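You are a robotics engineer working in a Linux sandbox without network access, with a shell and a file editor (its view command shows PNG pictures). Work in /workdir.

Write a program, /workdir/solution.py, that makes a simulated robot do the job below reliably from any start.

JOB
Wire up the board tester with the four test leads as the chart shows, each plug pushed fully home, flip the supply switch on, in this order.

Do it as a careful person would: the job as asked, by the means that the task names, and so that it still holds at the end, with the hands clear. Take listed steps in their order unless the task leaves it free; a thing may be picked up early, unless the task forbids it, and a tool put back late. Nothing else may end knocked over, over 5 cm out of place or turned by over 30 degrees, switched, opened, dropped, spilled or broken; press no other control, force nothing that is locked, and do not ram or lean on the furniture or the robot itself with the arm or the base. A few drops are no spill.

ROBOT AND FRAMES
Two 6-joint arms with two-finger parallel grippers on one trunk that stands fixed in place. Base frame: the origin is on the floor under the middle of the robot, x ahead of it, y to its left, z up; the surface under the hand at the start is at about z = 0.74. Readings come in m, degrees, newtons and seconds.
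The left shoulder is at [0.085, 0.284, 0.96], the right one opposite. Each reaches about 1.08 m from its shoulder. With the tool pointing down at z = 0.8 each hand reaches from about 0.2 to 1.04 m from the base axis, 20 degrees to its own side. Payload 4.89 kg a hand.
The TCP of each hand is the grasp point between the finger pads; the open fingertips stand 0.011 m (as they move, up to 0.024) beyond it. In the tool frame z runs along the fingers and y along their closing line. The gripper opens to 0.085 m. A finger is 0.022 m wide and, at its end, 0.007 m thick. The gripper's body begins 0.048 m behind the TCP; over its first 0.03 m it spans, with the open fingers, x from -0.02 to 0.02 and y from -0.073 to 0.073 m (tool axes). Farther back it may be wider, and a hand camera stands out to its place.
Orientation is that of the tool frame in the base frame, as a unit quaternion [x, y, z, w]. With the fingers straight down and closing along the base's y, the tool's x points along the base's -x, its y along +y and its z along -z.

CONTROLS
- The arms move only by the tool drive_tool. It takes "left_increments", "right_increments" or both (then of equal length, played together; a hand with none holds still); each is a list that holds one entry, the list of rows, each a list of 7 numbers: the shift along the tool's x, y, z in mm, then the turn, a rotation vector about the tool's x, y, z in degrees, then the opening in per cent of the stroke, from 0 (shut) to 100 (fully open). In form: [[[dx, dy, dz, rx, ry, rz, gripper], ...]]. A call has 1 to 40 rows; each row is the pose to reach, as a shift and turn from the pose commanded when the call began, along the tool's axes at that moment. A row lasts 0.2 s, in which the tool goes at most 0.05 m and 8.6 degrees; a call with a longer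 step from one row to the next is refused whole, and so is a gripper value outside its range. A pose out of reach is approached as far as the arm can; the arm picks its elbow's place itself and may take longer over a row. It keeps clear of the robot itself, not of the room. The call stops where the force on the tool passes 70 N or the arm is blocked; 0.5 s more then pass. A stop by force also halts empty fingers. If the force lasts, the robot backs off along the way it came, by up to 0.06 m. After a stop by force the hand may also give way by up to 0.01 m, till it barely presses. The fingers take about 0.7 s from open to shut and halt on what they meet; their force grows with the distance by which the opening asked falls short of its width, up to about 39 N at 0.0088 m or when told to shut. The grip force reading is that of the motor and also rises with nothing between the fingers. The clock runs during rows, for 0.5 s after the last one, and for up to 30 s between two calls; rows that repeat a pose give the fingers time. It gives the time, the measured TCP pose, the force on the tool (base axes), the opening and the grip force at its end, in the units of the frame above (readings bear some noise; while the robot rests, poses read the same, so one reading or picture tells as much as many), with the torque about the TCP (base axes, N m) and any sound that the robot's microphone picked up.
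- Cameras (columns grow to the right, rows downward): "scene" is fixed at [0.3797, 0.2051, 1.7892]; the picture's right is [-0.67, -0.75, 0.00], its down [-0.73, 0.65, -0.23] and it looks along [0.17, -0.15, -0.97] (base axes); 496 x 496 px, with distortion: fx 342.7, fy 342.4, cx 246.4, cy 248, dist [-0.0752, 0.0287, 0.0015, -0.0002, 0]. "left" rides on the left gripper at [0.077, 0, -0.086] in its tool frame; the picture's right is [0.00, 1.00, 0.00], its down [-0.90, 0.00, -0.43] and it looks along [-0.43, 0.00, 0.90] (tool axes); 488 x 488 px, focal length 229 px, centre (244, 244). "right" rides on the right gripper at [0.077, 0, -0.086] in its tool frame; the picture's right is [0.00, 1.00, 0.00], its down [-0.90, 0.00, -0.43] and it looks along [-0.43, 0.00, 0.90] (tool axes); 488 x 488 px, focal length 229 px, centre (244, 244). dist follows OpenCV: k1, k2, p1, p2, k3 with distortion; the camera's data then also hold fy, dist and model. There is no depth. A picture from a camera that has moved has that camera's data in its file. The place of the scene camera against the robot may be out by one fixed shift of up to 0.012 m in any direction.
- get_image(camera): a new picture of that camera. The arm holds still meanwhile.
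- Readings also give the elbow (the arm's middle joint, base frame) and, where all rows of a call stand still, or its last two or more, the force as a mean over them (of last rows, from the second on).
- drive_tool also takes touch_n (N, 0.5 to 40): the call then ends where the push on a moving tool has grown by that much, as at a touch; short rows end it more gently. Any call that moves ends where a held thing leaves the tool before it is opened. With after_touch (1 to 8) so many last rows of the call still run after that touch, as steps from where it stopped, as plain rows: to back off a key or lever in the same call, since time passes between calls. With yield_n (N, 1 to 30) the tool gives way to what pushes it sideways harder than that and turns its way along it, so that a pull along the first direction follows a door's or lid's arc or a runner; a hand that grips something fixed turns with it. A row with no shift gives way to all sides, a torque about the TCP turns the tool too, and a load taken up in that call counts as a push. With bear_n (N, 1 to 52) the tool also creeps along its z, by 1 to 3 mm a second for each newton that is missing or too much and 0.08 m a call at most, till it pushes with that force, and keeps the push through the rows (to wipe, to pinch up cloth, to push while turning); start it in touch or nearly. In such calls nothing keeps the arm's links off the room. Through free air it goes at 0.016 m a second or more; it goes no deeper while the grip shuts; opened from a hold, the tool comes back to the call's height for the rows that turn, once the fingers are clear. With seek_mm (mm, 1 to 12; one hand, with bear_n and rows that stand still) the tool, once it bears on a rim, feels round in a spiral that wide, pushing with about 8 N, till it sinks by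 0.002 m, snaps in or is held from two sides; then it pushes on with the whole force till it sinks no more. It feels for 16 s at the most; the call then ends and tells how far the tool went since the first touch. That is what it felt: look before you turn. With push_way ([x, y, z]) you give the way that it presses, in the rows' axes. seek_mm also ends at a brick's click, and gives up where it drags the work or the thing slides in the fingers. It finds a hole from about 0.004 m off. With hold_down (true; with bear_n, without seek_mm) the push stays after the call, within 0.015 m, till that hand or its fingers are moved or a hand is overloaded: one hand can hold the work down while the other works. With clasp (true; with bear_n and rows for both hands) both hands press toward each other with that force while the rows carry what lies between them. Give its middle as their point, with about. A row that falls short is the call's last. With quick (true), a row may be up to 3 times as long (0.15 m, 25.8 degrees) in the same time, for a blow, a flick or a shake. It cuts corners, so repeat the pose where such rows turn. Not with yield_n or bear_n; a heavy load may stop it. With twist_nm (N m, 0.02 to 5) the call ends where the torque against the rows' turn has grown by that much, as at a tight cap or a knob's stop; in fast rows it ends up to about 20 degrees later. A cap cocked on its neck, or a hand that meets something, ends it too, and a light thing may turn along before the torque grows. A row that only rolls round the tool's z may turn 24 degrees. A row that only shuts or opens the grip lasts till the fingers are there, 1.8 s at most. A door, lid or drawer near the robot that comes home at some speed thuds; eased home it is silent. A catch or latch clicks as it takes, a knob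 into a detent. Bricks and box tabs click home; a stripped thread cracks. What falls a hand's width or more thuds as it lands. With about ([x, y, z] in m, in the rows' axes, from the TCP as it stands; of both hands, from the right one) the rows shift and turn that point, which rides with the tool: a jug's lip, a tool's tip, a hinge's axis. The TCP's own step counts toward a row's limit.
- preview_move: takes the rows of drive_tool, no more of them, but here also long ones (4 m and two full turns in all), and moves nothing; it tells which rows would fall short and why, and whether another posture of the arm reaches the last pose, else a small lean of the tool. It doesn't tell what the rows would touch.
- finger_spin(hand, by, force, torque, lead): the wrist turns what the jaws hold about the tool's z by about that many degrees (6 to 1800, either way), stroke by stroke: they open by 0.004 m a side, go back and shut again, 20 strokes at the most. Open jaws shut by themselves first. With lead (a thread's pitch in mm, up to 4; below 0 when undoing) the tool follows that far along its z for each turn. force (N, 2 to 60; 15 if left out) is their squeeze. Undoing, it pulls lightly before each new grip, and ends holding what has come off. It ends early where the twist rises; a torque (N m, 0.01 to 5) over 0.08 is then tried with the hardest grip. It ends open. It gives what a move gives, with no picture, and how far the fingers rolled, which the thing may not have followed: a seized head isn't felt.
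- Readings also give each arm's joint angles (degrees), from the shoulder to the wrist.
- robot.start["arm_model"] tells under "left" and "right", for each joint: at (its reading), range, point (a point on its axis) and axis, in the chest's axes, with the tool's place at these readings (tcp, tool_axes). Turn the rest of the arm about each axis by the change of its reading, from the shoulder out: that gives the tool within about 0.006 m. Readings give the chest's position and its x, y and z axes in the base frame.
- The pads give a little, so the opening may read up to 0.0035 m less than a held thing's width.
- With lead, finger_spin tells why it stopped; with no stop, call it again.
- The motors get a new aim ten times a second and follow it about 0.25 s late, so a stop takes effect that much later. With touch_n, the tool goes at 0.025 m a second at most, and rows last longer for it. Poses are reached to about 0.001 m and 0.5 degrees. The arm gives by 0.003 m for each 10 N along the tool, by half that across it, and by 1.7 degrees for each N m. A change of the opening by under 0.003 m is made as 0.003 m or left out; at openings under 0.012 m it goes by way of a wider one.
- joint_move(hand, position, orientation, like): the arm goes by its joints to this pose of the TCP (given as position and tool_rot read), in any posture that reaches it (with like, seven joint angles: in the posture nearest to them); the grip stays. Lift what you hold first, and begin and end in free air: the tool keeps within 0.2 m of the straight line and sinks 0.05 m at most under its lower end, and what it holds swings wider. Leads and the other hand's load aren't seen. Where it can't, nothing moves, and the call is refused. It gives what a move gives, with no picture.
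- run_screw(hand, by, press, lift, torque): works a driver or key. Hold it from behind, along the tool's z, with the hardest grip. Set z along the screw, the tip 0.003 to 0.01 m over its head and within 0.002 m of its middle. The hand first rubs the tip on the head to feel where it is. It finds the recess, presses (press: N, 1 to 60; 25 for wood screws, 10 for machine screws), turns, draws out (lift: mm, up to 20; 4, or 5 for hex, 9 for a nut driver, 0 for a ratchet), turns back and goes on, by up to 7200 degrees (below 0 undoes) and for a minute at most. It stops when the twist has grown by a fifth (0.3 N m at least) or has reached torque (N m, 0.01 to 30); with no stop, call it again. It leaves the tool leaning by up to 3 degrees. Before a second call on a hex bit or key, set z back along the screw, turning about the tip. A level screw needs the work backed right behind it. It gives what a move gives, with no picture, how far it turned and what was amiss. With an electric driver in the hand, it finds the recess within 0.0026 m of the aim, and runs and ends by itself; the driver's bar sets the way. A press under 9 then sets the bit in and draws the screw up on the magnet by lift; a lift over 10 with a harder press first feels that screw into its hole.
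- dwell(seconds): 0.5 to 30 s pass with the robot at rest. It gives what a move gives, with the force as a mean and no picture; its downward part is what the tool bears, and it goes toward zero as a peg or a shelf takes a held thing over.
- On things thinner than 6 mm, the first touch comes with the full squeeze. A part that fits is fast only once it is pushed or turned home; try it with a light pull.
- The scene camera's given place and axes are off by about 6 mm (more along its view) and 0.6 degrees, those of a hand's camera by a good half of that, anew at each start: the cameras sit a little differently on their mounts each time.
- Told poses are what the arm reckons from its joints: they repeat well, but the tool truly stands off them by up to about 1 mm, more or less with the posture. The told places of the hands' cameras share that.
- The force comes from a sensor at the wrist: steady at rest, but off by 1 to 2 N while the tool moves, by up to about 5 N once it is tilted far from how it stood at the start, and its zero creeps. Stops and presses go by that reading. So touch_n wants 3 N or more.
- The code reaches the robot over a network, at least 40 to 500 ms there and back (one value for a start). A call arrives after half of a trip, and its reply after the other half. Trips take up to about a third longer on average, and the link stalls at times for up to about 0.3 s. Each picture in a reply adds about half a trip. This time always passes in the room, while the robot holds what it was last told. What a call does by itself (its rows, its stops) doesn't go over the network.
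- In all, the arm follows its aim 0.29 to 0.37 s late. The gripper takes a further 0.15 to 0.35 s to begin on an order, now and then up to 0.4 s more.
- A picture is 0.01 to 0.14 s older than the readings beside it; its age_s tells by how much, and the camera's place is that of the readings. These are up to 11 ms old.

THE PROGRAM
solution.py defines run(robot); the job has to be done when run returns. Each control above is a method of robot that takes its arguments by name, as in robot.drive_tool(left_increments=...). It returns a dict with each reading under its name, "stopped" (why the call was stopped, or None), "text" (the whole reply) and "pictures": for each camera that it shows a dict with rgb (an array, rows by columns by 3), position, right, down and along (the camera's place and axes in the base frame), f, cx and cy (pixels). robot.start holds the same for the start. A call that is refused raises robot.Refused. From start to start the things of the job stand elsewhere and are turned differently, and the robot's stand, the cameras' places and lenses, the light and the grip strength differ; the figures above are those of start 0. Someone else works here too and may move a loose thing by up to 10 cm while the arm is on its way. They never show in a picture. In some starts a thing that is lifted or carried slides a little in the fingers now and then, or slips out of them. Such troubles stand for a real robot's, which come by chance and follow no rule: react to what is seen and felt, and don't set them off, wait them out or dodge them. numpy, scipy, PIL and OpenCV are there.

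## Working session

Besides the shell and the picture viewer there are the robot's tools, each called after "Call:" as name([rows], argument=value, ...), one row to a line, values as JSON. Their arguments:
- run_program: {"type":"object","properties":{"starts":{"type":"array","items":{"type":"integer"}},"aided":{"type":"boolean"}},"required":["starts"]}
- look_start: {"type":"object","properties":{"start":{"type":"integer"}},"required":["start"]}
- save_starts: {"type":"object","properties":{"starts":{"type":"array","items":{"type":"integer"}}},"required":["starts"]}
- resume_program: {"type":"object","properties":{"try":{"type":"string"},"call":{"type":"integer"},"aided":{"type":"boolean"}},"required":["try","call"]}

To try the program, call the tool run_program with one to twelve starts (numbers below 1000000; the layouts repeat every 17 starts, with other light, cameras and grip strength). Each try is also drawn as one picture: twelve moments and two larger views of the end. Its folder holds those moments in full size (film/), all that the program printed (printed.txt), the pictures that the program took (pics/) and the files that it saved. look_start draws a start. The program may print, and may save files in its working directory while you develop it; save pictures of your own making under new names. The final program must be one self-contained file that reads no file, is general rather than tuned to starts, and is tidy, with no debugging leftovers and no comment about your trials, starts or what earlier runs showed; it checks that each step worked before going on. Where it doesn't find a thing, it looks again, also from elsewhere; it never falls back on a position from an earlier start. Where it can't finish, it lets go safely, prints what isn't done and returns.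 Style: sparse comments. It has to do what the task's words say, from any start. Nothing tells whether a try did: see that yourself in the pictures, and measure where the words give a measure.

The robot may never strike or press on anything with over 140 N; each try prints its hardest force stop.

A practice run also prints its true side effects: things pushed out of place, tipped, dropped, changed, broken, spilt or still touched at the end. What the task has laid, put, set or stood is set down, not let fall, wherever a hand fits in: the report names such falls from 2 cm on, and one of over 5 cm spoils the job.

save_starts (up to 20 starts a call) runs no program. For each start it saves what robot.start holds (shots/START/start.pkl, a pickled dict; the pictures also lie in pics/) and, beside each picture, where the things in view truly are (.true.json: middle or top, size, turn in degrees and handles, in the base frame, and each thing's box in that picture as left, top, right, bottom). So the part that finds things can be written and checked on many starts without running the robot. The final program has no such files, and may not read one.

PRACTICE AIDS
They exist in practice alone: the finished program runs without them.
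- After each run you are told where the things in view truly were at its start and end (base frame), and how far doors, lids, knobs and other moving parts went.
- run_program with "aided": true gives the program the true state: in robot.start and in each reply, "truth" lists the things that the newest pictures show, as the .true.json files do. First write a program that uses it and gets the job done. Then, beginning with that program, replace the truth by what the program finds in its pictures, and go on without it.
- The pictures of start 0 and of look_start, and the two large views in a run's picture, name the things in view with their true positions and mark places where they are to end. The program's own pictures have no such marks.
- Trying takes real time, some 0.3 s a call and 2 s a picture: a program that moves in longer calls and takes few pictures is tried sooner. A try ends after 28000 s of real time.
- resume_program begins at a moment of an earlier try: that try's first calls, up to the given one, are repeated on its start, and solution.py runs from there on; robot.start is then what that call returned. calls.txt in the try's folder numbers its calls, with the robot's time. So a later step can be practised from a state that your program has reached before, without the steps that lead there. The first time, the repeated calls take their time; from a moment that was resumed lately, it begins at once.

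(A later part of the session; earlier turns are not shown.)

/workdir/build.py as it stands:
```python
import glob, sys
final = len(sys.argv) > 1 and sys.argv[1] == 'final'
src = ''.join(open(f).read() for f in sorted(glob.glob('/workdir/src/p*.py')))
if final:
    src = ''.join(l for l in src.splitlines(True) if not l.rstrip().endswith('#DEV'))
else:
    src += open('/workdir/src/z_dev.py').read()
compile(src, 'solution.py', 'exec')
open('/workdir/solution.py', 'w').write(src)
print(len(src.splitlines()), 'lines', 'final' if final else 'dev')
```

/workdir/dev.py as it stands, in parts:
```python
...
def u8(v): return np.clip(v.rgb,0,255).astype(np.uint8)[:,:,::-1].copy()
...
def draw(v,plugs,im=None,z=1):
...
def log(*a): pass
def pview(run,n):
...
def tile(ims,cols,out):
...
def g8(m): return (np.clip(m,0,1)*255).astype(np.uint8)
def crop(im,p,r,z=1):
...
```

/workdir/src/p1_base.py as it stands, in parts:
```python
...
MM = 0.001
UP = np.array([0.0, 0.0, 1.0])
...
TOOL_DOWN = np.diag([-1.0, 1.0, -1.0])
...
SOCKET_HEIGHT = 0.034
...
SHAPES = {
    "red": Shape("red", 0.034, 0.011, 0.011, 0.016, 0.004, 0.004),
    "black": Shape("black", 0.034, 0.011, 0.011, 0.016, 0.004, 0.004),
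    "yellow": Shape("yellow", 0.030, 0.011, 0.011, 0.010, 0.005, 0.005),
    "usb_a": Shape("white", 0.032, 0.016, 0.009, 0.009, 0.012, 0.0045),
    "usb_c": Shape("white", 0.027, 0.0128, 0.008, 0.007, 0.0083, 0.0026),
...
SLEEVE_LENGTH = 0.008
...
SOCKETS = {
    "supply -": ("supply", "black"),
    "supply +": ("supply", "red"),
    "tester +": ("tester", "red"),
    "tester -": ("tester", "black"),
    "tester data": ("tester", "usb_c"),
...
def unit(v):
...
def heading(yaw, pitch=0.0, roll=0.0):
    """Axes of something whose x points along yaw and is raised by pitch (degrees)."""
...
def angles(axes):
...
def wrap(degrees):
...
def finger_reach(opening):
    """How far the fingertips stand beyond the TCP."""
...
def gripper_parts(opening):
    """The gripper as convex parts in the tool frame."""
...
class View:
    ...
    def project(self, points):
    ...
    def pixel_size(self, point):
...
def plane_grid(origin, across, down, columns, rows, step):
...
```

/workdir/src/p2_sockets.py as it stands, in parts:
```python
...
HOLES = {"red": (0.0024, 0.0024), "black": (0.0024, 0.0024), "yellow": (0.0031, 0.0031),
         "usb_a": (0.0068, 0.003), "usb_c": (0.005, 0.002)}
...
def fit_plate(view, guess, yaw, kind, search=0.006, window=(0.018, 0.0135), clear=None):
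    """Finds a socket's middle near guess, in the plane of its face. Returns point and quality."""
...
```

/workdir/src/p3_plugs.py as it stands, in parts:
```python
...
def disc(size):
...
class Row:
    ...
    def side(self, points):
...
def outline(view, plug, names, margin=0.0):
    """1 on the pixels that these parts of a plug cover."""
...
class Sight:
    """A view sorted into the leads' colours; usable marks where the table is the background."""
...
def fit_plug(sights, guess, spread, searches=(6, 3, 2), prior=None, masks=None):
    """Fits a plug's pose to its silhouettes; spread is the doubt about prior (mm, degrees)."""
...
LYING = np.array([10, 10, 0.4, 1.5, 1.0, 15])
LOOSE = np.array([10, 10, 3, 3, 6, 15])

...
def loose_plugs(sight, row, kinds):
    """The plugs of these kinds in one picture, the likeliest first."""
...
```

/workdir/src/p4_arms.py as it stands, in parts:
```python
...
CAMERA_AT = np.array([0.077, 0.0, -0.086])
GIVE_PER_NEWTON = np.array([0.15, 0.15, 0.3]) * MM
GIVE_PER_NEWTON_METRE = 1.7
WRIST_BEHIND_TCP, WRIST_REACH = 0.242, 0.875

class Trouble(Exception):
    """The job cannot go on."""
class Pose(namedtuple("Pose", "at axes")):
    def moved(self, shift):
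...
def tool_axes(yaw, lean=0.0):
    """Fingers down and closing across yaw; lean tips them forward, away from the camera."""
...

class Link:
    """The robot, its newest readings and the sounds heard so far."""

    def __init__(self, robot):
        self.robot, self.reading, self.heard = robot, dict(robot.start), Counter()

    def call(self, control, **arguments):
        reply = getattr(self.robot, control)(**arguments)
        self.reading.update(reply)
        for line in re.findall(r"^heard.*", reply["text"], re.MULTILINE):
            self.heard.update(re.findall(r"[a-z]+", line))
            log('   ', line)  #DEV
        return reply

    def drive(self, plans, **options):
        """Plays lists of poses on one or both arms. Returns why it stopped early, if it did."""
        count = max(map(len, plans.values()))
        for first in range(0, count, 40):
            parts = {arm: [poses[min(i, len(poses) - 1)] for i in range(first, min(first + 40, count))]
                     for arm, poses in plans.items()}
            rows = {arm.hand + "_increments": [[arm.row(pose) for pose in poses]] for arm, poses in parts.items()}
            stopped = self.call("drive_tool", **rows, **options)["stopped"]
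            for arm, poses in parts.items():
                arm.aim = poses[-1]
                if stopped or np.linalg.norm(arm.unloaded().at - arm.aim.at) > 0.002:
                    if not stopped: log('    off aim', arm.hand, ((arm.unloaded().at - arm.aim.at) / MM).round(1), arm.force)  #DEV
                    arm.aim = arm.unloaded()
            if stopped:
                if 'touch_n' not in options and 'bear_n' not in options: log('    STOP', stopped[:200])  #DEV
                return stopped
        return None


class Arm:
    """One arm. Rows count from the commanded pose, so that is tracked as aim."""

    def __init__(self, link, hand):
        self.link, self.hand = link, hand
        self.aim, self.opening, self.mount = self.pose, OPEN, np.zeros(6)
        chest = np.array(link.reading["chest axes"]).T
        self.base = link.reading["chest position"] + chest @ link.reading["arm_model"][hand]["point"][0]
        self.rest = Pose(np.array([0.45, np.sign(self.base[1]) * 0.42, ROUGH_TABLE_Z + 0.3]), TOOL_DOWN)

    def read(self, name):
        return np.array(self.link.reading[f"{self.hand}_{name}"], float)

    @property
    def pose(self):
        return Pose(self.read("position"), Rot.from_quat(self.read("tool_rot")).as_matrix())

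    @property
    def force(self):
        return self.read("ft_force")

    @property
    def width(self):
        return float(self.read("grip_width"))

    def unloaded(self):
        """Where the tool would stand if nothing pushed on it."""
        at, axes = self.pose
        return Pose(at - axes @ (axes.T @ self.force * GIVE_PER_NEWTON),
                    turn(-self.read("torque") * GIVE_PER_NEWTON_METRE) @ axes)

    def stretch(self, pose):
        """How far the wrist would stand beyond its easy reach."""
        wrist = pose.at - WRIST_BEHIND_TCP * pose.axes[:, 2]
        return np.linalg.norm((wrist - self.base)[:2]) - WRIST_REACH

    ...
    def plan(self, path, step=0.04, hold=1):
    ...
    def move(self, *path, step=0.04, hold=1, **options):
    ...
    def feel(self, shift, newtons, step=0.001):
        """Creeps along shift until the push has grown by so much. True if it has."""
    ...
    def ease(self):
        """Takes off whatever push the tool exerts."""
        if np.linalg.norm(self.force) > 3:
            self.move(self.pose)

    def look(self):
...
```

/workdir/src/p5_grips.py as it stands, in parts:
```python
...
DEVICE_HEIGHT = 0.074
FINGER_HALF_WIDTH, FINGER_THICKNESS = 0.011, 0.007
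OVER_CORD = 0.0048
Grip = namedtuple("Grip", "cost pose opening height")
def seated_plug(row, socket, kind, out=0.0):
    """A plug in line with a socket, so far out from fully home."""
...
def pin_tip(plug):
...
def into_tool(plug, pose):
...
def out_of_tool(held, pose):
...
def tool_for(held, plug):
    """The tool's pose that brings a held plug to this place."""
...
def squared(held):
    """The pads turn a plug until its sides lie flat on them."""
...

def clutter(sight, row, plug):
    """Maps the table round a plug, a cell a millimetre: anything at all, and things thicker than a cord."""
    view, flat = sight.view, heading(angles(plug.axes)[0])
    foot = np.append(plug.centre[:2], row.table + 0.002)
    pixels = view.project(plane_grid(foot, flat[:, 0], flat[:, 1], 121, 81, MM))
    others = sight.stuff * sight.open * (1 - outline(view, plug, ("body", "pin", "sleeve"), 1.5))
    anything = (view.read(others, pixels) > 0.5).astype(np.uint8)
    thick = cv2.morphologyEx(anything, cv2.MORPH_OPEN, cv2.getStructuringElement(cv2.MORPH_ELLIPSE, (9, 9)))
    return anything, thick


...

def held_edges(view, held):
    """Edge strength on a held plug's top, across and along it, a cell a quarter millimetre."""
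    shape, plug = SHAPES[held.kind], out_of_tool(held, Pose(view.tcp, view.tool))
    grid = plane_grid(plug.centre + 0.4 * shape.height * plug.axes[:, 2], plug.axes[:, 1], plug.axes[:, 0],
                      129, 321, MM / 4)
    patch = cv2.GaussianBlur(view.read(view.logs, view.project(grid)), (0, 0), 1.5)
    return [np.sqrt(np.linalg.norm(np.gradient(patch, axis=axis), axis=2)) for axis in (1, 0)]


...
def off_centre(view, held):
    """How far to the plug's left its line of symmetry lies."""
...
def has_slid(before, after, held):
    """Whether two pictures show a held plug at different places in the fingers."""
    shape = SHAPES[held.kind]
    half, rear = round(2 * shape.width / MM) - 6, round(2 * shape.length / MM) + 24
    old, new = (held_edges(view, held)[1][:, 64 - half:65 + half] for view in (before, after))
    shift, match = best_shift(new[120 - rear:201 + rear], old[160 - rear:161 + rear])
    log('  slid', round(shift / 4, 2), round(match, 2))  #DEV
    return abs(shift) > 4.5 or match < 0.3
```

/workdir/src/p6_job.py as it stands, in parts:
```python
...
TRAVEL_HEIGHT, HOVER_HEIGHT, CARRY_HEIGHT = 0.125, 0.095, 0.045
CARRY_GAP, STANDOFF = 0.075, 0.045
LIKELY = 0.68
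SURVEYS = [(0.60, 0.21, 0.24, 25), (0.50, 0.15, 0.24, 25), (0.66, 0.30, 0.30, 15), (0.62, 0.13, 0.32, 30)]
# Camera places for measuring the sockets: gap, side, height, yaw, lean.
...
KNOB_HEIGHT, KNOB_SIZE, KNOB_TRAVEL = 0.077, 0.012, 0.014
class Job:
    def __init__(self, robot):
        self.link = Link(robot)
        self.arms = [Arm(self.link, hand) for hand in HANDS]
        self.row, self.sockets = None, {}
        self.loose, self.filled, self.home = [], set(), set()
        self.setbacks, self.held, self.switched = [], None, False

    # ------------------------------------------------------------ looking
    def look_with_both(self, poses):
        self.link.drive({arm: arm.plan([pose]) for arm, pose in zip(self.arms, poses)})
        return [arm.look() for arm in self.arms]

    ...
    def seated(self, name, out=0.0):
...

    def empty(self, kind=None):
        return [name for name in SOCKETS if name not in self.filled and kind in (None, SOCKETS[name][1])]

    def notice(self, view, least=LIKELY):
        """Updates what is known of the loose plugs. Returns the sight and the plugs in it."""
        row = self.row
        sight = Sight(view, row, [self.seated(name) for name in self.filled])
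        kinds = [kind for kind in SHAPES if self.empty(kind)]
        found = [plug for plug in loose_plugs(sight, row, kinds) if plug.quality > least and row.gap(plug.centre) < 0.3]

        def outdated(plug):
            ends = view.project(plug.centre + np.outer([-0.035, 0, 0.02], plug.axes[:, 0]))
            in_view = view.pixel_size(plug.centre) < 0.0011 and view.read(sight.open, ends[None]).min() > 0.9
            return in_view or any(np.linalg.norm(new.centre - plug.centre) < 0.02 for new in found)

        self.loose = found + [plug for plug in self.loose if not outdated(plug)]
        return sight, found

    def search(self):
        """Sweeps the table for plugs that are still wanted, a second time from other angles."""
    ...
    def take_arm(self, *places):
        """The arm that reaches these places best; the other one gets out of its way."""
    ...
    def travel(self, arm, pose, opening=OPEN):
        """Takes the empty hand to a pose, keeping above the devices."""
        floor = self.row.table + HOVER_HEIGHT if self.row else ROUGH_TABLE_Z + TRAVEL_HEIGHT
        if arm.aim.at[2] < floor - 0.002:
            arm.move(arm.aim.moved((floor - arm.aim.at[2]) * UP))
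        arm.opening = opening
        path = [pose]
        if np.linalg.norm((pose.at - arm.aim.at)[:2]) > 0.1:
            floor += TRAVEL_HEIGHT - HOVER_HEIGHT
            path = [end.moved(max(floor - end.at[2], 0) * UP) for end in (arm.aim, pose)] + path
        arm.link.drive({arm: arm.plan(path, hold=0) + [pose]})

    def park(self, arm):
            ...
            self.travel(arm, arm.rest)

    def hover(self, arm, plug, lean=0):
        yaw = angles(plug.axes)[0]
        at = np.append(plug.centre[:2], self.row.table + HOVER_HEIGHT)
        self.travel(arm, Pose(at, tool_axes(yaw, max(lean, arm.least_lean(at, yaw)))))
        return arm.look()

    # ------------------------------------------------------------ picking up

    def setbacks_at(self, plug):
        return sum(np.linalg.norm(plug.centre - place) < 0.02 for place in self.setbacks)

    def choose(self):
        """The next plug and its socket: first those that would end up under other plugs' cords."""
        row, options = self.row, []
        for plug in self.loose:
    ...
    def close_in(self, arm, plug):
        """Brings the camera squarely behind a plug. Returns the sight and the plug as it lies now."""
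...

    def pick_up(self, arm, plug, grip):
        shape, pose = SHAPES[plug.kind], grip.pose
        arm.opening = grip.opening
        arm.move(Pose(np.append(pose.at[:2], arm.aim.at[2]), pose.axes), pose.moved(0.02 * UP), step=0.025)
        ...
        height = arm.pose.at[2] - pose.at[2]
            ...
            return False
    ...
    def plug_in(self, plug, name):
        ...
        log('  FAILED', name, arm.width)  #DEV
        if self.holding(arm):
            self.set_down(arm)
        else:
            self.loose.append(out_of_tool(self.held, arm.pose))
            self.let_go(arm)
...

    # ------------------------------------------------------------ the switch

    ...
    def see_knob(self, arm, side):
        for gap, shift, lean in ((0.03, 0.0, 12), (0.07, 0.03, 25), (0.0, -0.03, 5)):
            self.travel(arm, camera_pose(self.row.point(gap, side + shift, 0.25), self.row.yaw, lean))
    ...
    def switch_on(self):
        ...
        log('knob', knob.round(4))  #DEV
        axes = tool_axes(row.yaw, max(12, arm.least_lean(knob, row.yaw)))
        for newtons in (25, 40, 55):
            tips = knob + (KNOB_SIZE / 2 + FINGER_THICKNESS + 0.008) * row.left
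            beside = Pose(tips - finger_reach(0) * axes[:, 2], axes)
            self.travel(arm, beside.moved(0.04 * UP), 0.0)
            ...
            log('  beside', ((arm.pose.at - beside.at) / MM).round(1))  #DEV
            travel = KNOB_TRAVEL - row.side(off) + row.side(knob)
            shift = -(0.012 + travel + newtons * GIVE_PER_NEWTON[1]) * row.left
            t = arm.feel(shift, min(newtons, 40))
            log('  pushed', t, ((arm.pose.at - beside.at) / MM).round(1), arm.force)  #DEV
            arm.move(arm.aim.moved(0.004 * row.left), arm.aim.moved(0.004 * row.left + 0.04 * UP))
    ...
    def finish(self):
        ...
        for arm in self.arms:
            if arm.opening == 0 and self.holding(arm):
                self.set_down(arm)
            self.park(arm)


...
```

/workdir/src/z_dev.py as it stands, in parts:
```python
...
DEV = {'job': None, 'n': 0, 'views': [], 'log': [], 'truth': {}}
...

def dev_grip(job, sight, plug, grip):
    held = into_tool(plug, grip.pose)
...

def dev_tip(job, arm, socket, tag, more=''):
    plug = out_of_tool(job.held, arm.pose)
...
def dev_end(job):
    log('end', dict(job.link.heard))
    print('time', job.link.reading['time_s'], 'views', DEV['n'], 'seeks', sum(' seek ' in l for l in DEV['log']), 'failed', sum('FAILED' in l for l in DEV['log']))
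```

```bash
cd /workdir; python3 - <<'E'
s=open('src/p4_arms.py').read()
s=s.replace('''GIVE_PER_NEWTON = np.array([0.15, 0.15, 0.3]) * MM
GIVE_PER_NEWTON_METRE = 1.7
''','''GIVE_PER_NEWTON = 0.33 * MM
''')
old=s[s.index("    def drive(self, plans"):s.index("class Arm:")]
new='''    def play(self, plans, **options):
        rows = {arm.hand + "_increments": [[arm.row(pose) for pose in poses]] for arm, poses in plans.items()}
        stopped = self.call("drive_tool", **rows, **options)["stopped"]
        for arm, poses in plans.items():
            if not stopped:
                arm.aim = poses[-1]
            elif "on the row's line" in stopped:
                arm.aim = nearest_on([arm.aim] + poses, arm.pose.at)
            else:
                arm.aim = arm.pose
        if stopped and 'touch_n' not in options and 'bear_n' not in options: log('    STOP', stopped[:200])  #DEV
        return stopped

    def drive(self, plans, **options):
        """Plays lists of poses on one or both arms. Returns why it stopped early, if it did."""
        count = max(map(len, plans.values()))
        for first in range(0, count, 40):
            stopped = self.play({arm: [poses[min(i, len(poses) - 1)] for i in range(first, min(first + 40, count))]
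                                 for arm, poses in plans.items()}, **options)
            if stopped:
                return stopped
        if any(arm.short() for arm in plans):
            self.play({arm: [arm.aim] * 3 for arm in plans})
            for arm in plans:
                if arm.short():
                    log('    off aim', arm.hand, ((arm.pose.at - arm.aim.at) / MM).round(1), arm.force)  #DEV
                    arm.aim = arm.pose
        return None


'''
s=s.replace(old,new)
old=s[s.index("    def unloaded(self):"):s.index("    def stretch(")]
s=s.replace(old,'''    def short(self):
        """Whether the tool stands off its aim though nothing pushes it."""
        spin = Rot.from_matrix(self.aim.axes.T @ self.pose.axes).magnitude()
        return np.linalg.norm(self.force) < 4 and (np.linalg.norm(self.pose.at - self.aim.at) > 0.002 or spin > 0.03)

''')
s=s.replace('''class Link:''','''def nearest_on(poses, at):
    """The pose on a path that lies nearest to a point."""
    options = []
    for start, end in zip(poses, poses[1:]):
        span = end.at - start.at
        options.append(Pose(start.at + span * np.clip((at - start.at) @ span / (span @ span + 1e-12), 0, 1), end.axes))
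    return min(options, key=lambda pose: np.linalg.norm(pose.at - at))


class Link:''')
s=s.replace('''            self.move(self.pose)
''','''            self.move(self.pose, step=0.005)
''')
s=s.replace('''    def call(self, control''','''    @property
    def latched(self):
        """How many plugs have snapped home and not popped out again."""
        return self.heard["snap"] - self.heard["pop"]

    def call(self, control''')
open('src/p4_arms.py','w').write(s)

s=open('src/p5_grips.py').read()
old=s[s.index("def clutter("):s.index("def held_edges(")]
new='''def table_patch(sight, row, image, point, yaw):
    """A picture's values on the table round a point, a cell a millimetre, columns along yaw."""
    flat = heading(yaw)
    grid = plane_grid(np.append(point[:2], row.table + 0.002), flat[:, 0], flat[:, 1], 121, 81, MM)
    return (sight.view.read(image, sight.view.project(grid)) > 0.5).astype(np.uint8)


def finger_zone(offset, width, opening):
    """The cells of a table patch that the fingers land on and sweep."""
    along, beside = np.meshgrid(np.arange(-60, 61) * MM, np.abs(np.arange(-40, 41)) * MM)
    return ((np.abs(along - offset) < FINGER_HALF_WIDTH + 0.001) & (beside > width / 2)
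            & (beside < opening / 2 + FINGER_THICKNESS + 0.001))


def clearance(row, seated, pose, opening):
    """How far the gripper keeps from the devices' faces and from the plugs in them."""
    share = np.linspace(0, 1, 9)[:, None, None, None]
    points = np.vstack([(part[:, None] * share + part[None] * (1 - share)).reshape(-1, 3)
                        for part in gripper_parts(opening)]) @ pose.axes.T + pose.at
    least = row.gap(points[points[:, 2] < row.table + DEVICE_HEIGHT]).min(initial=np.inf)
    for plug in seated:
        shape = SHAPES[plug.kind]
        x, y, z = ((points - plug.centre) @ plug.axes).T
        apart = np.maximum(np.abs(y) - shape.width / 2, -x - shape.length / 2 - SLEEVE_LENGTH - 0.01)
        least = min(least, apart[z < shape.height / 2].min(initial=np.inf))
    return least


def grip_pose(point, yaw, lean, opening, lowest):
    """The tool's pose with the middle of the pads over a point and their low corner at this height."""
    axes = tool_axes(yaw, lean)
    tips = np.append(point[:2], lowest + FINGER_HALF_WIDTH * np.sin(np.radians(lean)))
    return Pose(tips - finger_reach(opening) * axes[:, 2], axes)


def roomy_pose(row, seated, point, yaw, least_lean, opening):
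    """The most upright grip on the table that clears the devices, with its extra lean, or None."""
    for lean in range(least_lean, 25, 4):
        pose = grip_pose(point, yaw, lean, opening, row.table)
        if clearance(row, seated, pose, opening) > 0.003:
            return pose, lean - least_lean
    return None, 0


def is_covered(sight, plug):
    """Whether another lead lies on a plug."""
    over = sight.others[SHAPES[plug.kind].colour] * outline(sight.view, plug, ("body",), -1.0)
    return (over > 0.5).sum() * (sight.view.pixel_size(plug.centre) / MM) ** 2 > 25


def plan_grip(sight, row, seated, plug, least_lean):
    """Picks where along a plug the fingers find room, staying above a cord beside it. None if nowhere."""
    shape, yaw = SHAPES[plug.kind], angles(plug.axes)[0]
    others = sight.stuff * sight.open * (1 - outline(sight.view, plug, ("body", "pin", "sleeve"), 1.5))
    anything = table_patch(sight, row, others, plug.centre, yaw)
    thick = cv2.morphologyEx(anything, cv2.MORPH_OPEN, disc(9))
    grips = []
    for offset in np.arange(shape.length / 2 - FINGER_HALF_WIDTH - 0.005, 0.001 - shape.length / 2, -0.002):
        for play in (0.005, 0.003):
            opening = shape.width + 2 * play
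            zone = finger_zone(offset, shape.width, opening)
            pose, lean = roomy_pose(row, seated, plug.centre + offset * plug.axes[:, 0], yaw, least_lean, opening)
            if pose is not None and thick[zone].sum() < 8:
                cord = anything[zone].sum()
                cost = (2.4 * ((offset + 0.004) / shape.length) ** 2 + 0.1 * (play < 0.004) + 0.02 * lean
                        + (0.8 + cord / 300 if cord > 8 else cord / 40))
                grips.append(Grip(cost, pose, opening, OVER_CORD * (cord > 8)))
    return min(grips, key=lambda grip: grip.cost, default=None)


def trace_cord(sight, row, plug):
    """Follows a plug's cord over the table. Yields points and the cord's direction away from the plug."""
    shape, view = SHAPES[plug.kind], sight.view
    own = sight.maps[shape.colour] * sight.usable
    trail = own + 0.5 * sight.others[shape.colour]
    point = plug.centre - (shape.length / 2 + SLEEVE_LENGTH) * plug.axes[:, 0]
    point[2], yaw = row.table + 0.003, angles(plug.axes)[0] + 180
    for _ in range(32):
        bends = np.arange(-24, 25, 3)
        ways = np.array([heading(yaw + bend)[:, 0] for bend in bends])
        ahead = point + ways[:, None] * np.arange(4, 13, 2)[None, :, None] * MM
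        scores = cv2.blur(view.read(trail, view.project(ahead)), (1, 5)).mean(axis=1) - (bends / 100) ** 2
        best = int(np.argmax(scores))
        if scores[best] < 0.25:
            return
        point, yaw = point + 0.004 * ways[best], yaw + bends[best]
        if view.read(own, view.project(point)[None, None]).item() > 0.5:
            yield point, yaw


def plan_tug(arm, sight, row, seated, plug):
    """Picks the first free stretch of a plug's cord. Returns the grip and the way to pull, or None."""
    options, opening = [], 0.014
    for index, (point, away) in enumerate(trace_cord(sight, row, plug)):
        yaw = row.yaw + wrap(2 * (away - row.yaw)) / 2
        pose, _ = roomy_pose(row, seated, point, yaw, arm.least_lean(point, yaw), opening)
        if pose is not None and index > 1:
            crowd = table_patch(sight, row, sight.stuff * sight.open, point, yaw)[finger_zone(0, 0.009, opening)].sum()
            options.append((Grip(0.05 * index + crowd / 20, pose, opening, 0.0), unit(0.7 * heading(away)[:, 0] - row.inward)))
    return min(options, key=lambda option: option[0].cost, default=None)


'''
s=s.replace(old,new).replace("abs(shift) > 4.5 or match < 0.3","abs(shift) > 6 or match < 0.25")
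open('src/p5_grips.py','w').write(s)

s=open('src/p6_job.py').read()
s=s.replace('''        self.loose, self.filled, self.home = [], set(), set()
        self.setbacks, self.held, self.switched = [], None, False
''','''        self.loose, self.filled, self.home, self.switched = [], set(), set(), False
        self.held, self.pinch = None, 0.0
        self.setbacks, self.tries, self.pops = [], Counter(), 0
''')
s=s.replace('''        sight = Sight(view, row, [self.seated(name) for name in self.filled])
''','''        sight = Sight(view, row, self.all_seated())
''')
s=s.replace('''    def empty(self, kind=None):''','''    def all_seated(self):
        return [self.seated(name) for name in self.filled]

    def empty(self, kind=None):''')
s=s.replace("arm.plan(path, hold=0) + [pose]})","arm.plan(path, hold=0) + [pose] * 3})")
s=s.replace("arm.plan([pose]) for arm, pose","arm.plan([pose], hold=3) for arm, pose")
old=s[s.index("    def hover(self"):s.index("    # ------------------------------------------------------------ picking up")]
s=s.replace(old,'''    def hover(self, arm, plug):
        yaw = np.clip(angles(plug.axes)[0], -FARTHEST_YAW, FARTHEST_YAW)
        at = np.append(plug.centre[:2], self.row.table + HOVER_HEIGHT)
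        self.travel(arm, Pose(at, tool_axes(yaw, arm.least_lean(at, yaw))))
        return arm.look()

''')
s=s.replace("LIKELY = 0.68\n","LIKELY, FARTHEST_YAW = 0.68, 120\n")
old=s[s.index("    def pick_up(self"):s.index("    # ------------------------------------------------------------ the switch")]
new='''    def lower(self, arm, grip):
        """Lowers the open fingers. Returns how high above the planned level they came to rest."""
        pose = grip.pose
        arm.opening = grip.opening
        arm.move(Pose(np.append(pose.at[:2], arm.aim.at[2]), pose.axes), pose.moved(0.02 * UP), step=0.025, hold=2)
        if np.linalg.norm(arm.aim.at - pose.at) > 0.023 or arm.aim.axes[:, 1] @ pose.axes[:, 1] < 0.998:
            return np.inf
        touched = arm.feel(((grip.height or -0.0025) - 0.02) * UP, 3.5, 0.0015)
        height = arm.pose.at[2] - pose.at[2]
        log('  down', touched, round(height / MM, 1), 'xy', ((arm.pose.at - pose.at)[:2] / MM).round(1))  #DEV
        if touched:
            arm.move(arm.aim.moved(0.0007 * UP), hold=0)
        return height

    def pinch_between(self, arm, least, most):
        """Shuts the fingers, and opens them again unless they hold something of this width."""
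        opening = arm.opening
        arm.grip(0.0)
        log('  shut', arm.width, arm.read('finger_force'), arm.force)  #DEV
        self.pinch = arm.width
        if not least < self.pinch < most:
            arm.grip(opening)
        return arm.opening == 0

    def take_hold(self, arm, plug):
        held = squared(into_tool(plug, arm.pose))
        self.held = held._replace(centre=held.centre * [1, 0, 1])

    def pick_up(self, arm, plug, grip):
        shape, height = SHAPES[plug.kind], self.lower(arm, grip)
        if height > shape.height - 0.0025:
            return False
        if not grip.height and abs(height) < 0.0018:
            self.row.table += height
            plug = plug._replace(centre=plug.centre + height * UP)
        if not self.pinch_between(arm, shape.width - 0.0016, shape.width + 0.0016):
            return False
        self.take_hold(arm, plug)
        return True

    def tug(self, arm, grip, way):
        """Draws a plug into the open by its cord."""
        log('  tug', grip.pose.at.round(3), round(grip.cost, 2), way.round(1))  #DEV
        if self.lower(arm, grip) < 0.005 and self.pinch_between(arm, 0.001, 0.009):
            reach = np.clip(0.31 - self.row.gap(arm.aim.at), 0.025, 0.06)
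            arm.feel(0.015 * UP, 5, 0.005)
            arm.feel(reach * way, 4, 0.005)
            arm.feel(-0.012 * UP, 4, 0.005)
            arm.grip(grip.opening)

    def holding(self, arm):
        return self.held is not None and arm.opening == 0 and arm.width > self.pinch - 0.0025

    def let_go(self, arm):
        arm.ease()
        arm.grip(SHAPES[self.held.kind].width + 0.012)
        self.held = None

    def set_down(self, arm):
        """Lays the held plug on the table, well in front of the devices, unless it has already fallen."""
        if self.holding(arm):
            plug = out_of_tool(self.held, arm.pose)
            arm.move(arm.aim.moved(-max(0.11 - self.row.gap(plug.centre), 0) * self.row.inward), step=0.01)
            arm.feel((self.row.table - plug.centre[2]) * UP, 3.5, 0.002)
        self.loose.append(out_of_tool(self.held, arm.pose))
        self.let_go(arm)

    # ------------------------------------------------------------ plugging in

    def carry(self, arm, name):
        """Carries the held plug low over the table to just in front of its socket."""
        row, plug, end = self.row, out_of_tool(self.held, arm.pose), self.seated(name)
        shape = SHAPES[plug.kind]
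        gap, clear = row.gap(plug.centre), CARRY_GAP + shape.length / 2 + shape.pin
        here, there = row.side(plug.centre), row.side(end.centre)
        path = [plug._replace(centre=row.point(gap, here, CARRY_HEIGHT)),
                plug._replace(centre=row.point(max(gap, clear), here, CARRY_HEIGHT)),
                end._replace(centre=row.point(clear, there, CARRY_HEIGHT)),
                self.seated(name, shape.pin + STANDOFF)]
        stopped = arm.move(*(tool_for(self.held, place) for place in path), step=0.015, hold=2)
        return not stopped and self.holding(arm)

    def line_up(self, view, name):
        """Measures the held plug and its socket in one picture. Returns the socket's place."""
        row, socket, kind = self.row, self.sockets[name], self.held.kind
        self.held = self.held._replace(centre=self.held.centre + off_centre(view, self.held) * self.held.axes[:, 1])
        window = [size + 0.0025 for size in HOLES[kind]]
        point, quality = fit_plate(view, socket, row.yaw, kind, 0.003, window, view.clear(0))
        log('  socket seen', ((point - socket) / MM).round(1), round(quality, 2), 'table', round(row.table / MM, 1))  #DEV
        if quality > 0.8:
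            socket = socket + (point - socket) @ row.left * row.left
        return np.append(socket[:2], row.table + SOCKET_HEIGHT)

    def depth(self, arm, socket):
        return (pin_tip(out_of_tool(self.held, arm.pose)) - socket) @ self.row.inward

    def press(self, arm, socket, newtons, goal):
        """Pushes in small steps, giving way sideways, until the count of latched plugs reaches goal."""
        inward, pin = self.row.inward, SHAPES[self.held.kind].pin
        for _ in range(25):
            push, depth = -arm.force @ inward, self.depth(arm, socket)
            if (self.link.latched >= goal or not self.holding(arm) or push > newtons or depth > pin + 0.004
                    or (push > 18 and depth < 0.002)):
                break
            sideways = np.clip(arm.force + push * inward, -6, 6) * (push > 3)
            arm.move(arm.aim.moved(0.002 * inward + 0.3 * GIVE_PER_NEWTON * sideways), hold=0)
            dev_tip(self, arm, socket, ' step')  #DEV
        arm.ease()

    def insert(self, arm, socket):
        """Brings the pin into its hole, feeling for it if it meets the rim, and presses it home."""
        row, kind, goal = self.row, self.held.kind, self.link.latched + 1
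        pin = SHAPES[kind].pin
        arm.move(tool_for(self.held, seated_plug(row, socket, kind, pin + 0.005)), step=0.015, hold=2)
        dev_tip(self, arm, socket, 'front')  #DEV
        if self.holding(arm):
            arm.feel((pin + 0.007) * row.inward, 6)
        dev_tip(self, arm, socket, 'probe')  #DEV
        if self.depth(arm, socket) < ENTERED:
            self.press(arm, socket, 9, goal)
        if self.depth(arm, socket) < ENTERED and self.holding(arm) and self.link.latched < goal:
            arm.move(arm.aim, bear_n=10, seek_mm=4, push_way=(arm.aim.axes.T @ row.inward).tolist(),
                     about=pin_tip(self.held).tolist())
            dev_tip(self, arm, socket, 'seek', (self.link.reading['stopped'] or '')[30:90])  #DEV
        self.press(arm, socket, HARDEST_PUSH, goal)
        return self.link.latched >= goal

    def fetch(self, arm, plug, name):
        """Grips a loose plug. One that is hemmed in is put off once, and then drawn clear."""
        sight, plug = self.close_in(arm, plug)
        if plug is None:
            log('  not there')  #DEV
            return False
        row, yaw, tried = self.row, angles(plug.axes)[0], self.setbacks_at(plug)
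        self.setbacks.append(plug.centre)
        lean = max(arm.least_lean(plug.centre, yaw), arm.least_lean(self.seated(name).centre, row.yaw))
        grip = plan_grip(sight, row, self.all_seated(), plug, lean) if abs(yaw) < FARTHEST_YAW else None
        dev_grip(self, sight, plug, grip, tried)  #DEV
        if grip is None or is_covered(sight, plug) or tried > 2:
            tug = plan_tug(arm, sight, row, self.all_seated(), plug) if tried % 2 else None
            if tug:
                self.tug(arm, *tug)
            if tug or grip is None or not tried:
                return False
        if not self.pick_up(arm, plug, grip):
            return False
        self.loose = [other for other in self.loose if other is not plug]
        return True

    def plug_in(self, plug, name):
        arm = self.take_arm(plug.centre, self.seated(name).centre)
        log('plug', name, arm.hand, plug.kind, plug.centre.round(3), round(angles(plug.axes)[0]), 'q', round(plug.quality, 2))  #DEV
        if not self.fetch(arm, plug, name):
            return
        self.tries[name] += 1
        gripped = arm.look()
        if self.carry(arm, name):
            view = arm.look()
            if not has_slid(gripped, view, self.held) or self.tries[name] % 3 == 0:
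                socket = self.line_up(view, name)
                if self.insert(arm, socket):
                    dev_tip(self, arm, socket, 'HOME')  #DEV
                    self.home.add(name)
                if name in self.home or self.depth(arm, socket) > ENTERED:
                    if name not in self.home: log('  UNSURE', name, arm.width)  #DEV
                    self.filled.add(name)
                    self.let_go(arm)
                    return
        log('  FAILED', name, arm.width)  #DEV
        self.set_down(arm)

    # ------------------------------------------------------------ checking and mending

    def see_seated(self, name):
        """How far out of its socket a plug stands, or None if none shows there."""
        home = self.seated(name)
        view = self.hover(self.take_arm(home.centre), home)
        sight = Sight(view, self.row)
        fits = [fit_plug([sight], self.seated(name, out), STICKING, (4, 2), masks=[view.clear(2)])
                for out in np.arange(0, SHAPES[home.kind].pin, 0.004)]
        plug = max(fits, key=lambda plug: plug.quality)
        out = (home.centre - plug.centre) @ self.row.inward
        log('  seated?', name, view.n, round(out / MM, 1), round(plug.quality, 2))  #DEV
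        return max(out, 0.0) if plug.quality > 0.5 else None

    def press_again(self, name, out):
        """Presses a plug home by its shoulders; draws it out for a new try if that keeps failing."""
        plug = self.seated(name, out or 0.003)
        shape, arm = SHAPES[plug.kind], self.take_arm(plug.centre)
        self.tries[name] += 1
        by_body = out is None or self.tries[name] % 3 == 0
        offset = -0.006 if by_body else -shape.length / 2 - FINGER_HALF_WIDTH - 0.0015
        point, opening = plug.centre + offset * self.row.inward, shape.width + 0.01
        pose = grip_pose(point, self.row.yaw, arm.least_lean(point, self.row.yaw), opening, plug.centre[2] - 0.008)
        log('again', name, out, 'body' if by_body else 'shoulder')  #DEV
        self.travel(arm, pose.moved(0.06 * UP), opening)
        if self.lower(arm, Grip(0, pose, opening, MM)) > 0.005:
            return
        if not self.pinch_between(arm, *((shape.width - 0.002, opening) if by_body else (0.002, opening))):
            if by_body:
                self.filled.discard(name)
                self.loose.append(self.seated(name, 0.025))
            return
        self.take_hold(arm, plug)
        goal = self.link.latched + 1
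        self.press(arm, self.sockets[name], HARDEST_PUSH, goal)
        if self.link.latched >= goal:
            self.home.add(name)
        elif by_body and not arm.feel(-0.004 * self.row.inward, 3.5):
            self.filled.discard(name)
            self.set_down(arm)
            return
        self.let_go(arm)

    def mend(self):
        """Deals with plugs that have not snapped home, or have popped out again."""
        if self.link.heard["pop"] > self.pops:
            self.pops = self.link.heard["pop"]
            self.home.clear()
        outs = {name: self.see_seated(name) for name in SOCKETS if name in self.filled - self.home}
        for name in sorted(outs, key=lambda name: -1 if outs[name] is None else -outs[name]):
            if self.link.latched < len(self.filled):
                self.press_again(name, outs[name])

    def inspect(self):
        """Looks at every socket, and takes hold of any plug that does not seem to be home."""
        for name in reversed(SOCKETS):
            out = self.see_seated(name)
            if out is None or out > 0.003:
                self.press_again(name, out)

    def wire(self):
        inspected = False
        for _ in range(50):
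            if self.link.latched < len(self.filled):
                self.mend()
                continue
            self.home = set(self.filled)
            if self.empty():
                inspected = False
                if not self.choose():
                    self.search()
                self.plug_in(*self.choose())
            elif inspected:
                return
            else:
                self.inspect()
                inspected = True
        raise Trouble("a plug would not go in")

'''
s=s.replace(old,new)
s=s.replace("CARRY_GAP, STANDOFF = 0.075, 0.045\n","CARRY_GAP, STANDOFF, ENTERED, HARDEST_PUSH = 0.075, 0.045, 0.0025, 46\n")
s=s.replace("((0.03, 0.0, 12), (0.07, 0.03, 25), (0.0, -0.03, 5))","((0.06, 0.0, 15), (0.1, 0.03, 28), (0.04, -0.03, 8))")
s=s.replace("max(12, arm.least_lean(knob","max(15, arm.least_lean(knob")
s=s.replace('''        for newtons in (25, 40, 55):
            tips = knob + (KNOB_SIZE / 2 + FINGER_THICKNESS + 0.008) * row.left
''','''        for newtons, step in ((25, 0.001), (40, 0.001), (40, 0.003)):
            tips = knob + (KNOB_SIZE / 2 + 0.018) * row.left
''')
s=s.replace('''            travel = KNOB_TRAVEL - row.side(off) + row.side(knob)
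            shift = -(0.012 + travel + newtons * GIVE_PER_NEWTON[1]) * row.left
            t = arm.feel(shift, min(newtons, 40))
            log('  pushed', t, ((arm''','''            remaining = KNOB_TRAVEL - row.side(off) + row.side(knob)
            arm.feel(-(0.012 + remaining + newtons * GIVE_PER_NEWTON) * row.left, newtons, step)
            arm.ease()
            log('  pushed', ((arm''')
s=s.replace('''            if arm.opening == 0 and self.holding(arm):
                self.set_down(arm)
            self.park(arm)
''','''            if self.holding(arm):
                self.set_down(arm)
            self.park(arm)
''')
open('src/p6_job.py','w').write(s)
s=open('src/p3_plugs.py').read()
s=s.replace("LOOSE = np.array([10, 10, 3, 3, 6, 15])","STICKING = np.array([4, 1.5, 0.4, 1.0, 2.0, 2.0])")
open('src/p3_plugs.py','w').write(s)
s=open('src/z_dev.py').read()
old=s[s.index("def dev_grip"):s.index("def dev_tip")]
s=s.replace(old,'''def dev_grip(job, sight, plug, grip, tried):
    g = 'NOGRIP' if grip is None else 'cost %.2f in tool %s lean %d open %d %s' % (
        grip.cost, (into_tool(plug, grip.pose).centre * 1000).round(1), round(angles(grip.pose.axes @ TOOL_DOWN)[1]), round(grip.opening * 1000), 'HIGH' if grip.height else '')
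    log('  view', sight.view.n, 'plug', (plug.centre * 1000).round(1), round(angles(plug.axes)[0]), 'q', round(plug.quality, 2), g, 'COVERED' * bool(is_covered(sight, plug)), 'tried', tried)


''')
s=s.replace("""'failed', sum('FAILED' in l for l in DEV['log']))""","""{k: n for k in ('FAILED', 'UNSURE', 'again', 'tug', 'HIGH', 'COVERED', 'NOGRIP', 'not there', 'STOP', 'off aim', 'pop') for n in [sum(k in l for l in DEV['log'])] if n})""")
open('src/z_dev.py','w').write(s)
E
python3 build.py
cat > v/a.py <<'E'
import sys; sys.path.insert(0,'/workdir')
from dev import *
import time
class A:
    def least_lean(s,*a): return 0
ims=[]
for run,n,k in [('006_start13',52,'black'),('006_start13',44,'yellow'),('006_start0',13,'red'),('006_start0',39,'yellow')]:
    v=pview(run,n); s=Sight(v,v.row,v.seated); p=min(loose_plugs(s,v.row,[k]),key=lambda p:np.linalg.norm(p.centre[:2]-v.tcp[:2]))
    t=time.time(); g=plan_grip(s,v.row,v.seated,p,0); t1=time.time(); tg=plan_tug(A(),s,v.row,v.seated,p)
    print(run,n,round(p.quality,2),g and (round(g.cost,2),g.height),is_covered(s,p),tg and (round(tg[0].cost,2),tg[1].round(2)),round(t1-t,2),round(time.time()-t1,2))
    im=draw(v,[p])
    for q,y in trace_cord(s,v.row,p): cv2.circle(im,tuple(v.project(q).round().astype(int).tolist()),1,(255,0,255),-1)
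    for gr,col in ((g,(0,255,255)),(tg and tg[0],(255,255,0))):
        if gr:
            for part in gripper_parts(gr.opening)[2::3]:
                tip=part[part[:,2]>0.02]; cv2.polylines(im,[cv2.convexHull(v.project(gr.pose.at+tip@gr.pose.axes.T).round().astype(np.int32))],True,col,1)
    ims.append(im[:330,110:380])
tile(ims,4,'v/a.png')
E
python3 v/a.py
```

```text
1487 lines dev
006_start13 52 0.76 (np.float64(0.96), np.float64(0.0048)) True (np.float64(0.4), array([-1.  ,  0.07,  0.  ])) 0.02 0.05
006_start13 44 0.98 (np.float64(0.86), np.float64(0.0048)) False (np.float64(0.1), array([-0.97, -0.22,  0.  ])) 0.02 0.05
006_start0 13 0.99 (np.float64(0.13), np.float64(0.0)) False (np.float64(0.1), array([-0.97, -0.26,  0.  ])) 0.02 0.04
006_start0 39 1.0 (np.float64(0.19), np.float64(0.0)) False (np.float64(0.1), array([-0.94,  0.35,  0.  ])) 0.02 0.07
```

View /workdir/v/a.png

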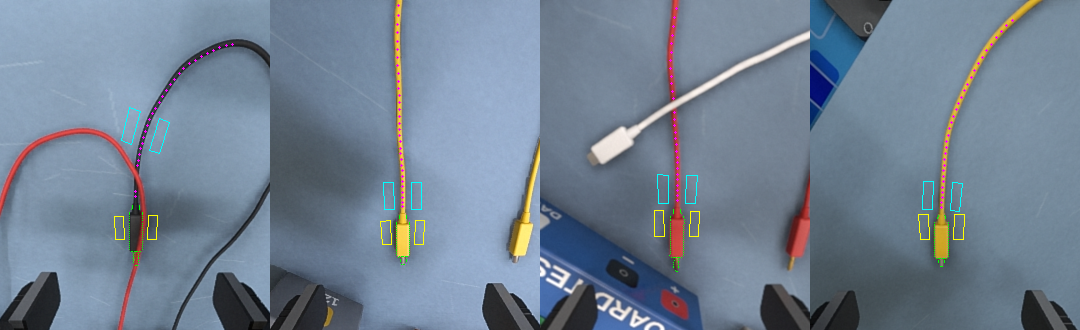

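```bash
cd /workdir; cat > v/a.py <<'E'
import sys; sys.path.insert(0,'/workdir')
from dev import *
ims=[]
for run,n,k in [('006_start13',52,'black'),('006_start13',44,'yellow'),('006_start13',47,'yellow'),('006_start7',31,'yellow'),('006_start3',34,'yellow')]:
    v=pview(run,n); s=Sight(v,v.row,v.seated); p=min(loose_plugs(s,v.row,[k]),key=lambda p:np.linalg.norm(p.centre[:2]-v.tcp[:2]))
    c=v.project(p.centre); o=outline(v,p,("body","pin","sleeve"),1.5)
    ims+=[np.vstack([crop(u8(v),c,35,3),crop(np.dstack([g8(s.stuff),g8(s.stuff*(1-o)),g8(s.stuff*(1-o))]),c,35,3)])]
tile(ims,5,'v/a.png')
E
python3 v/a.py
```

```text
(no output)
```

View /workdir/v/a.png

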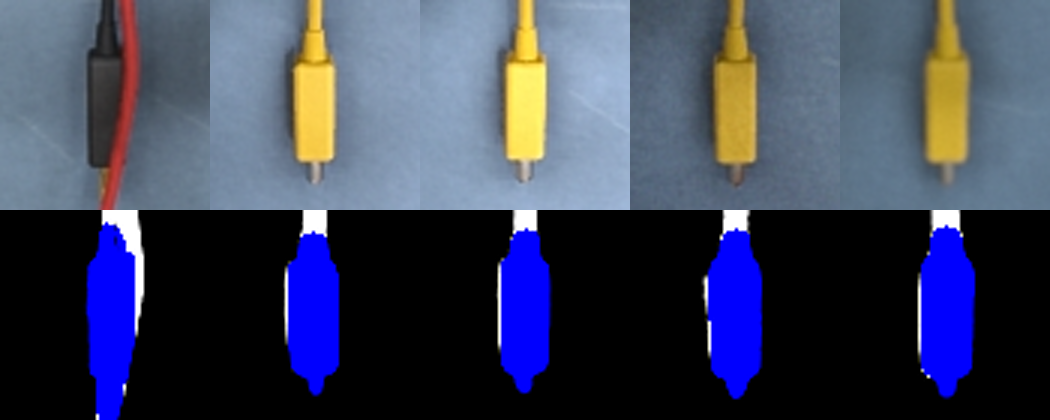

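```bash
cd /workdir; python3 - <<'E'
s=open('src/p5_grips.py').read()
s=s.replace("anything = table_patch(sight, row, others, plug.centre, yaw)\n","anything = cv2.morphologyEx(table_patch(sight, row, others, plug.centre, yaw), cv2.MORPH_OPEN, disc(3))\n")
open('src/p5_grips.py','w').write(s)
E
python3 build.py
```

```text
1487 lines dev
```

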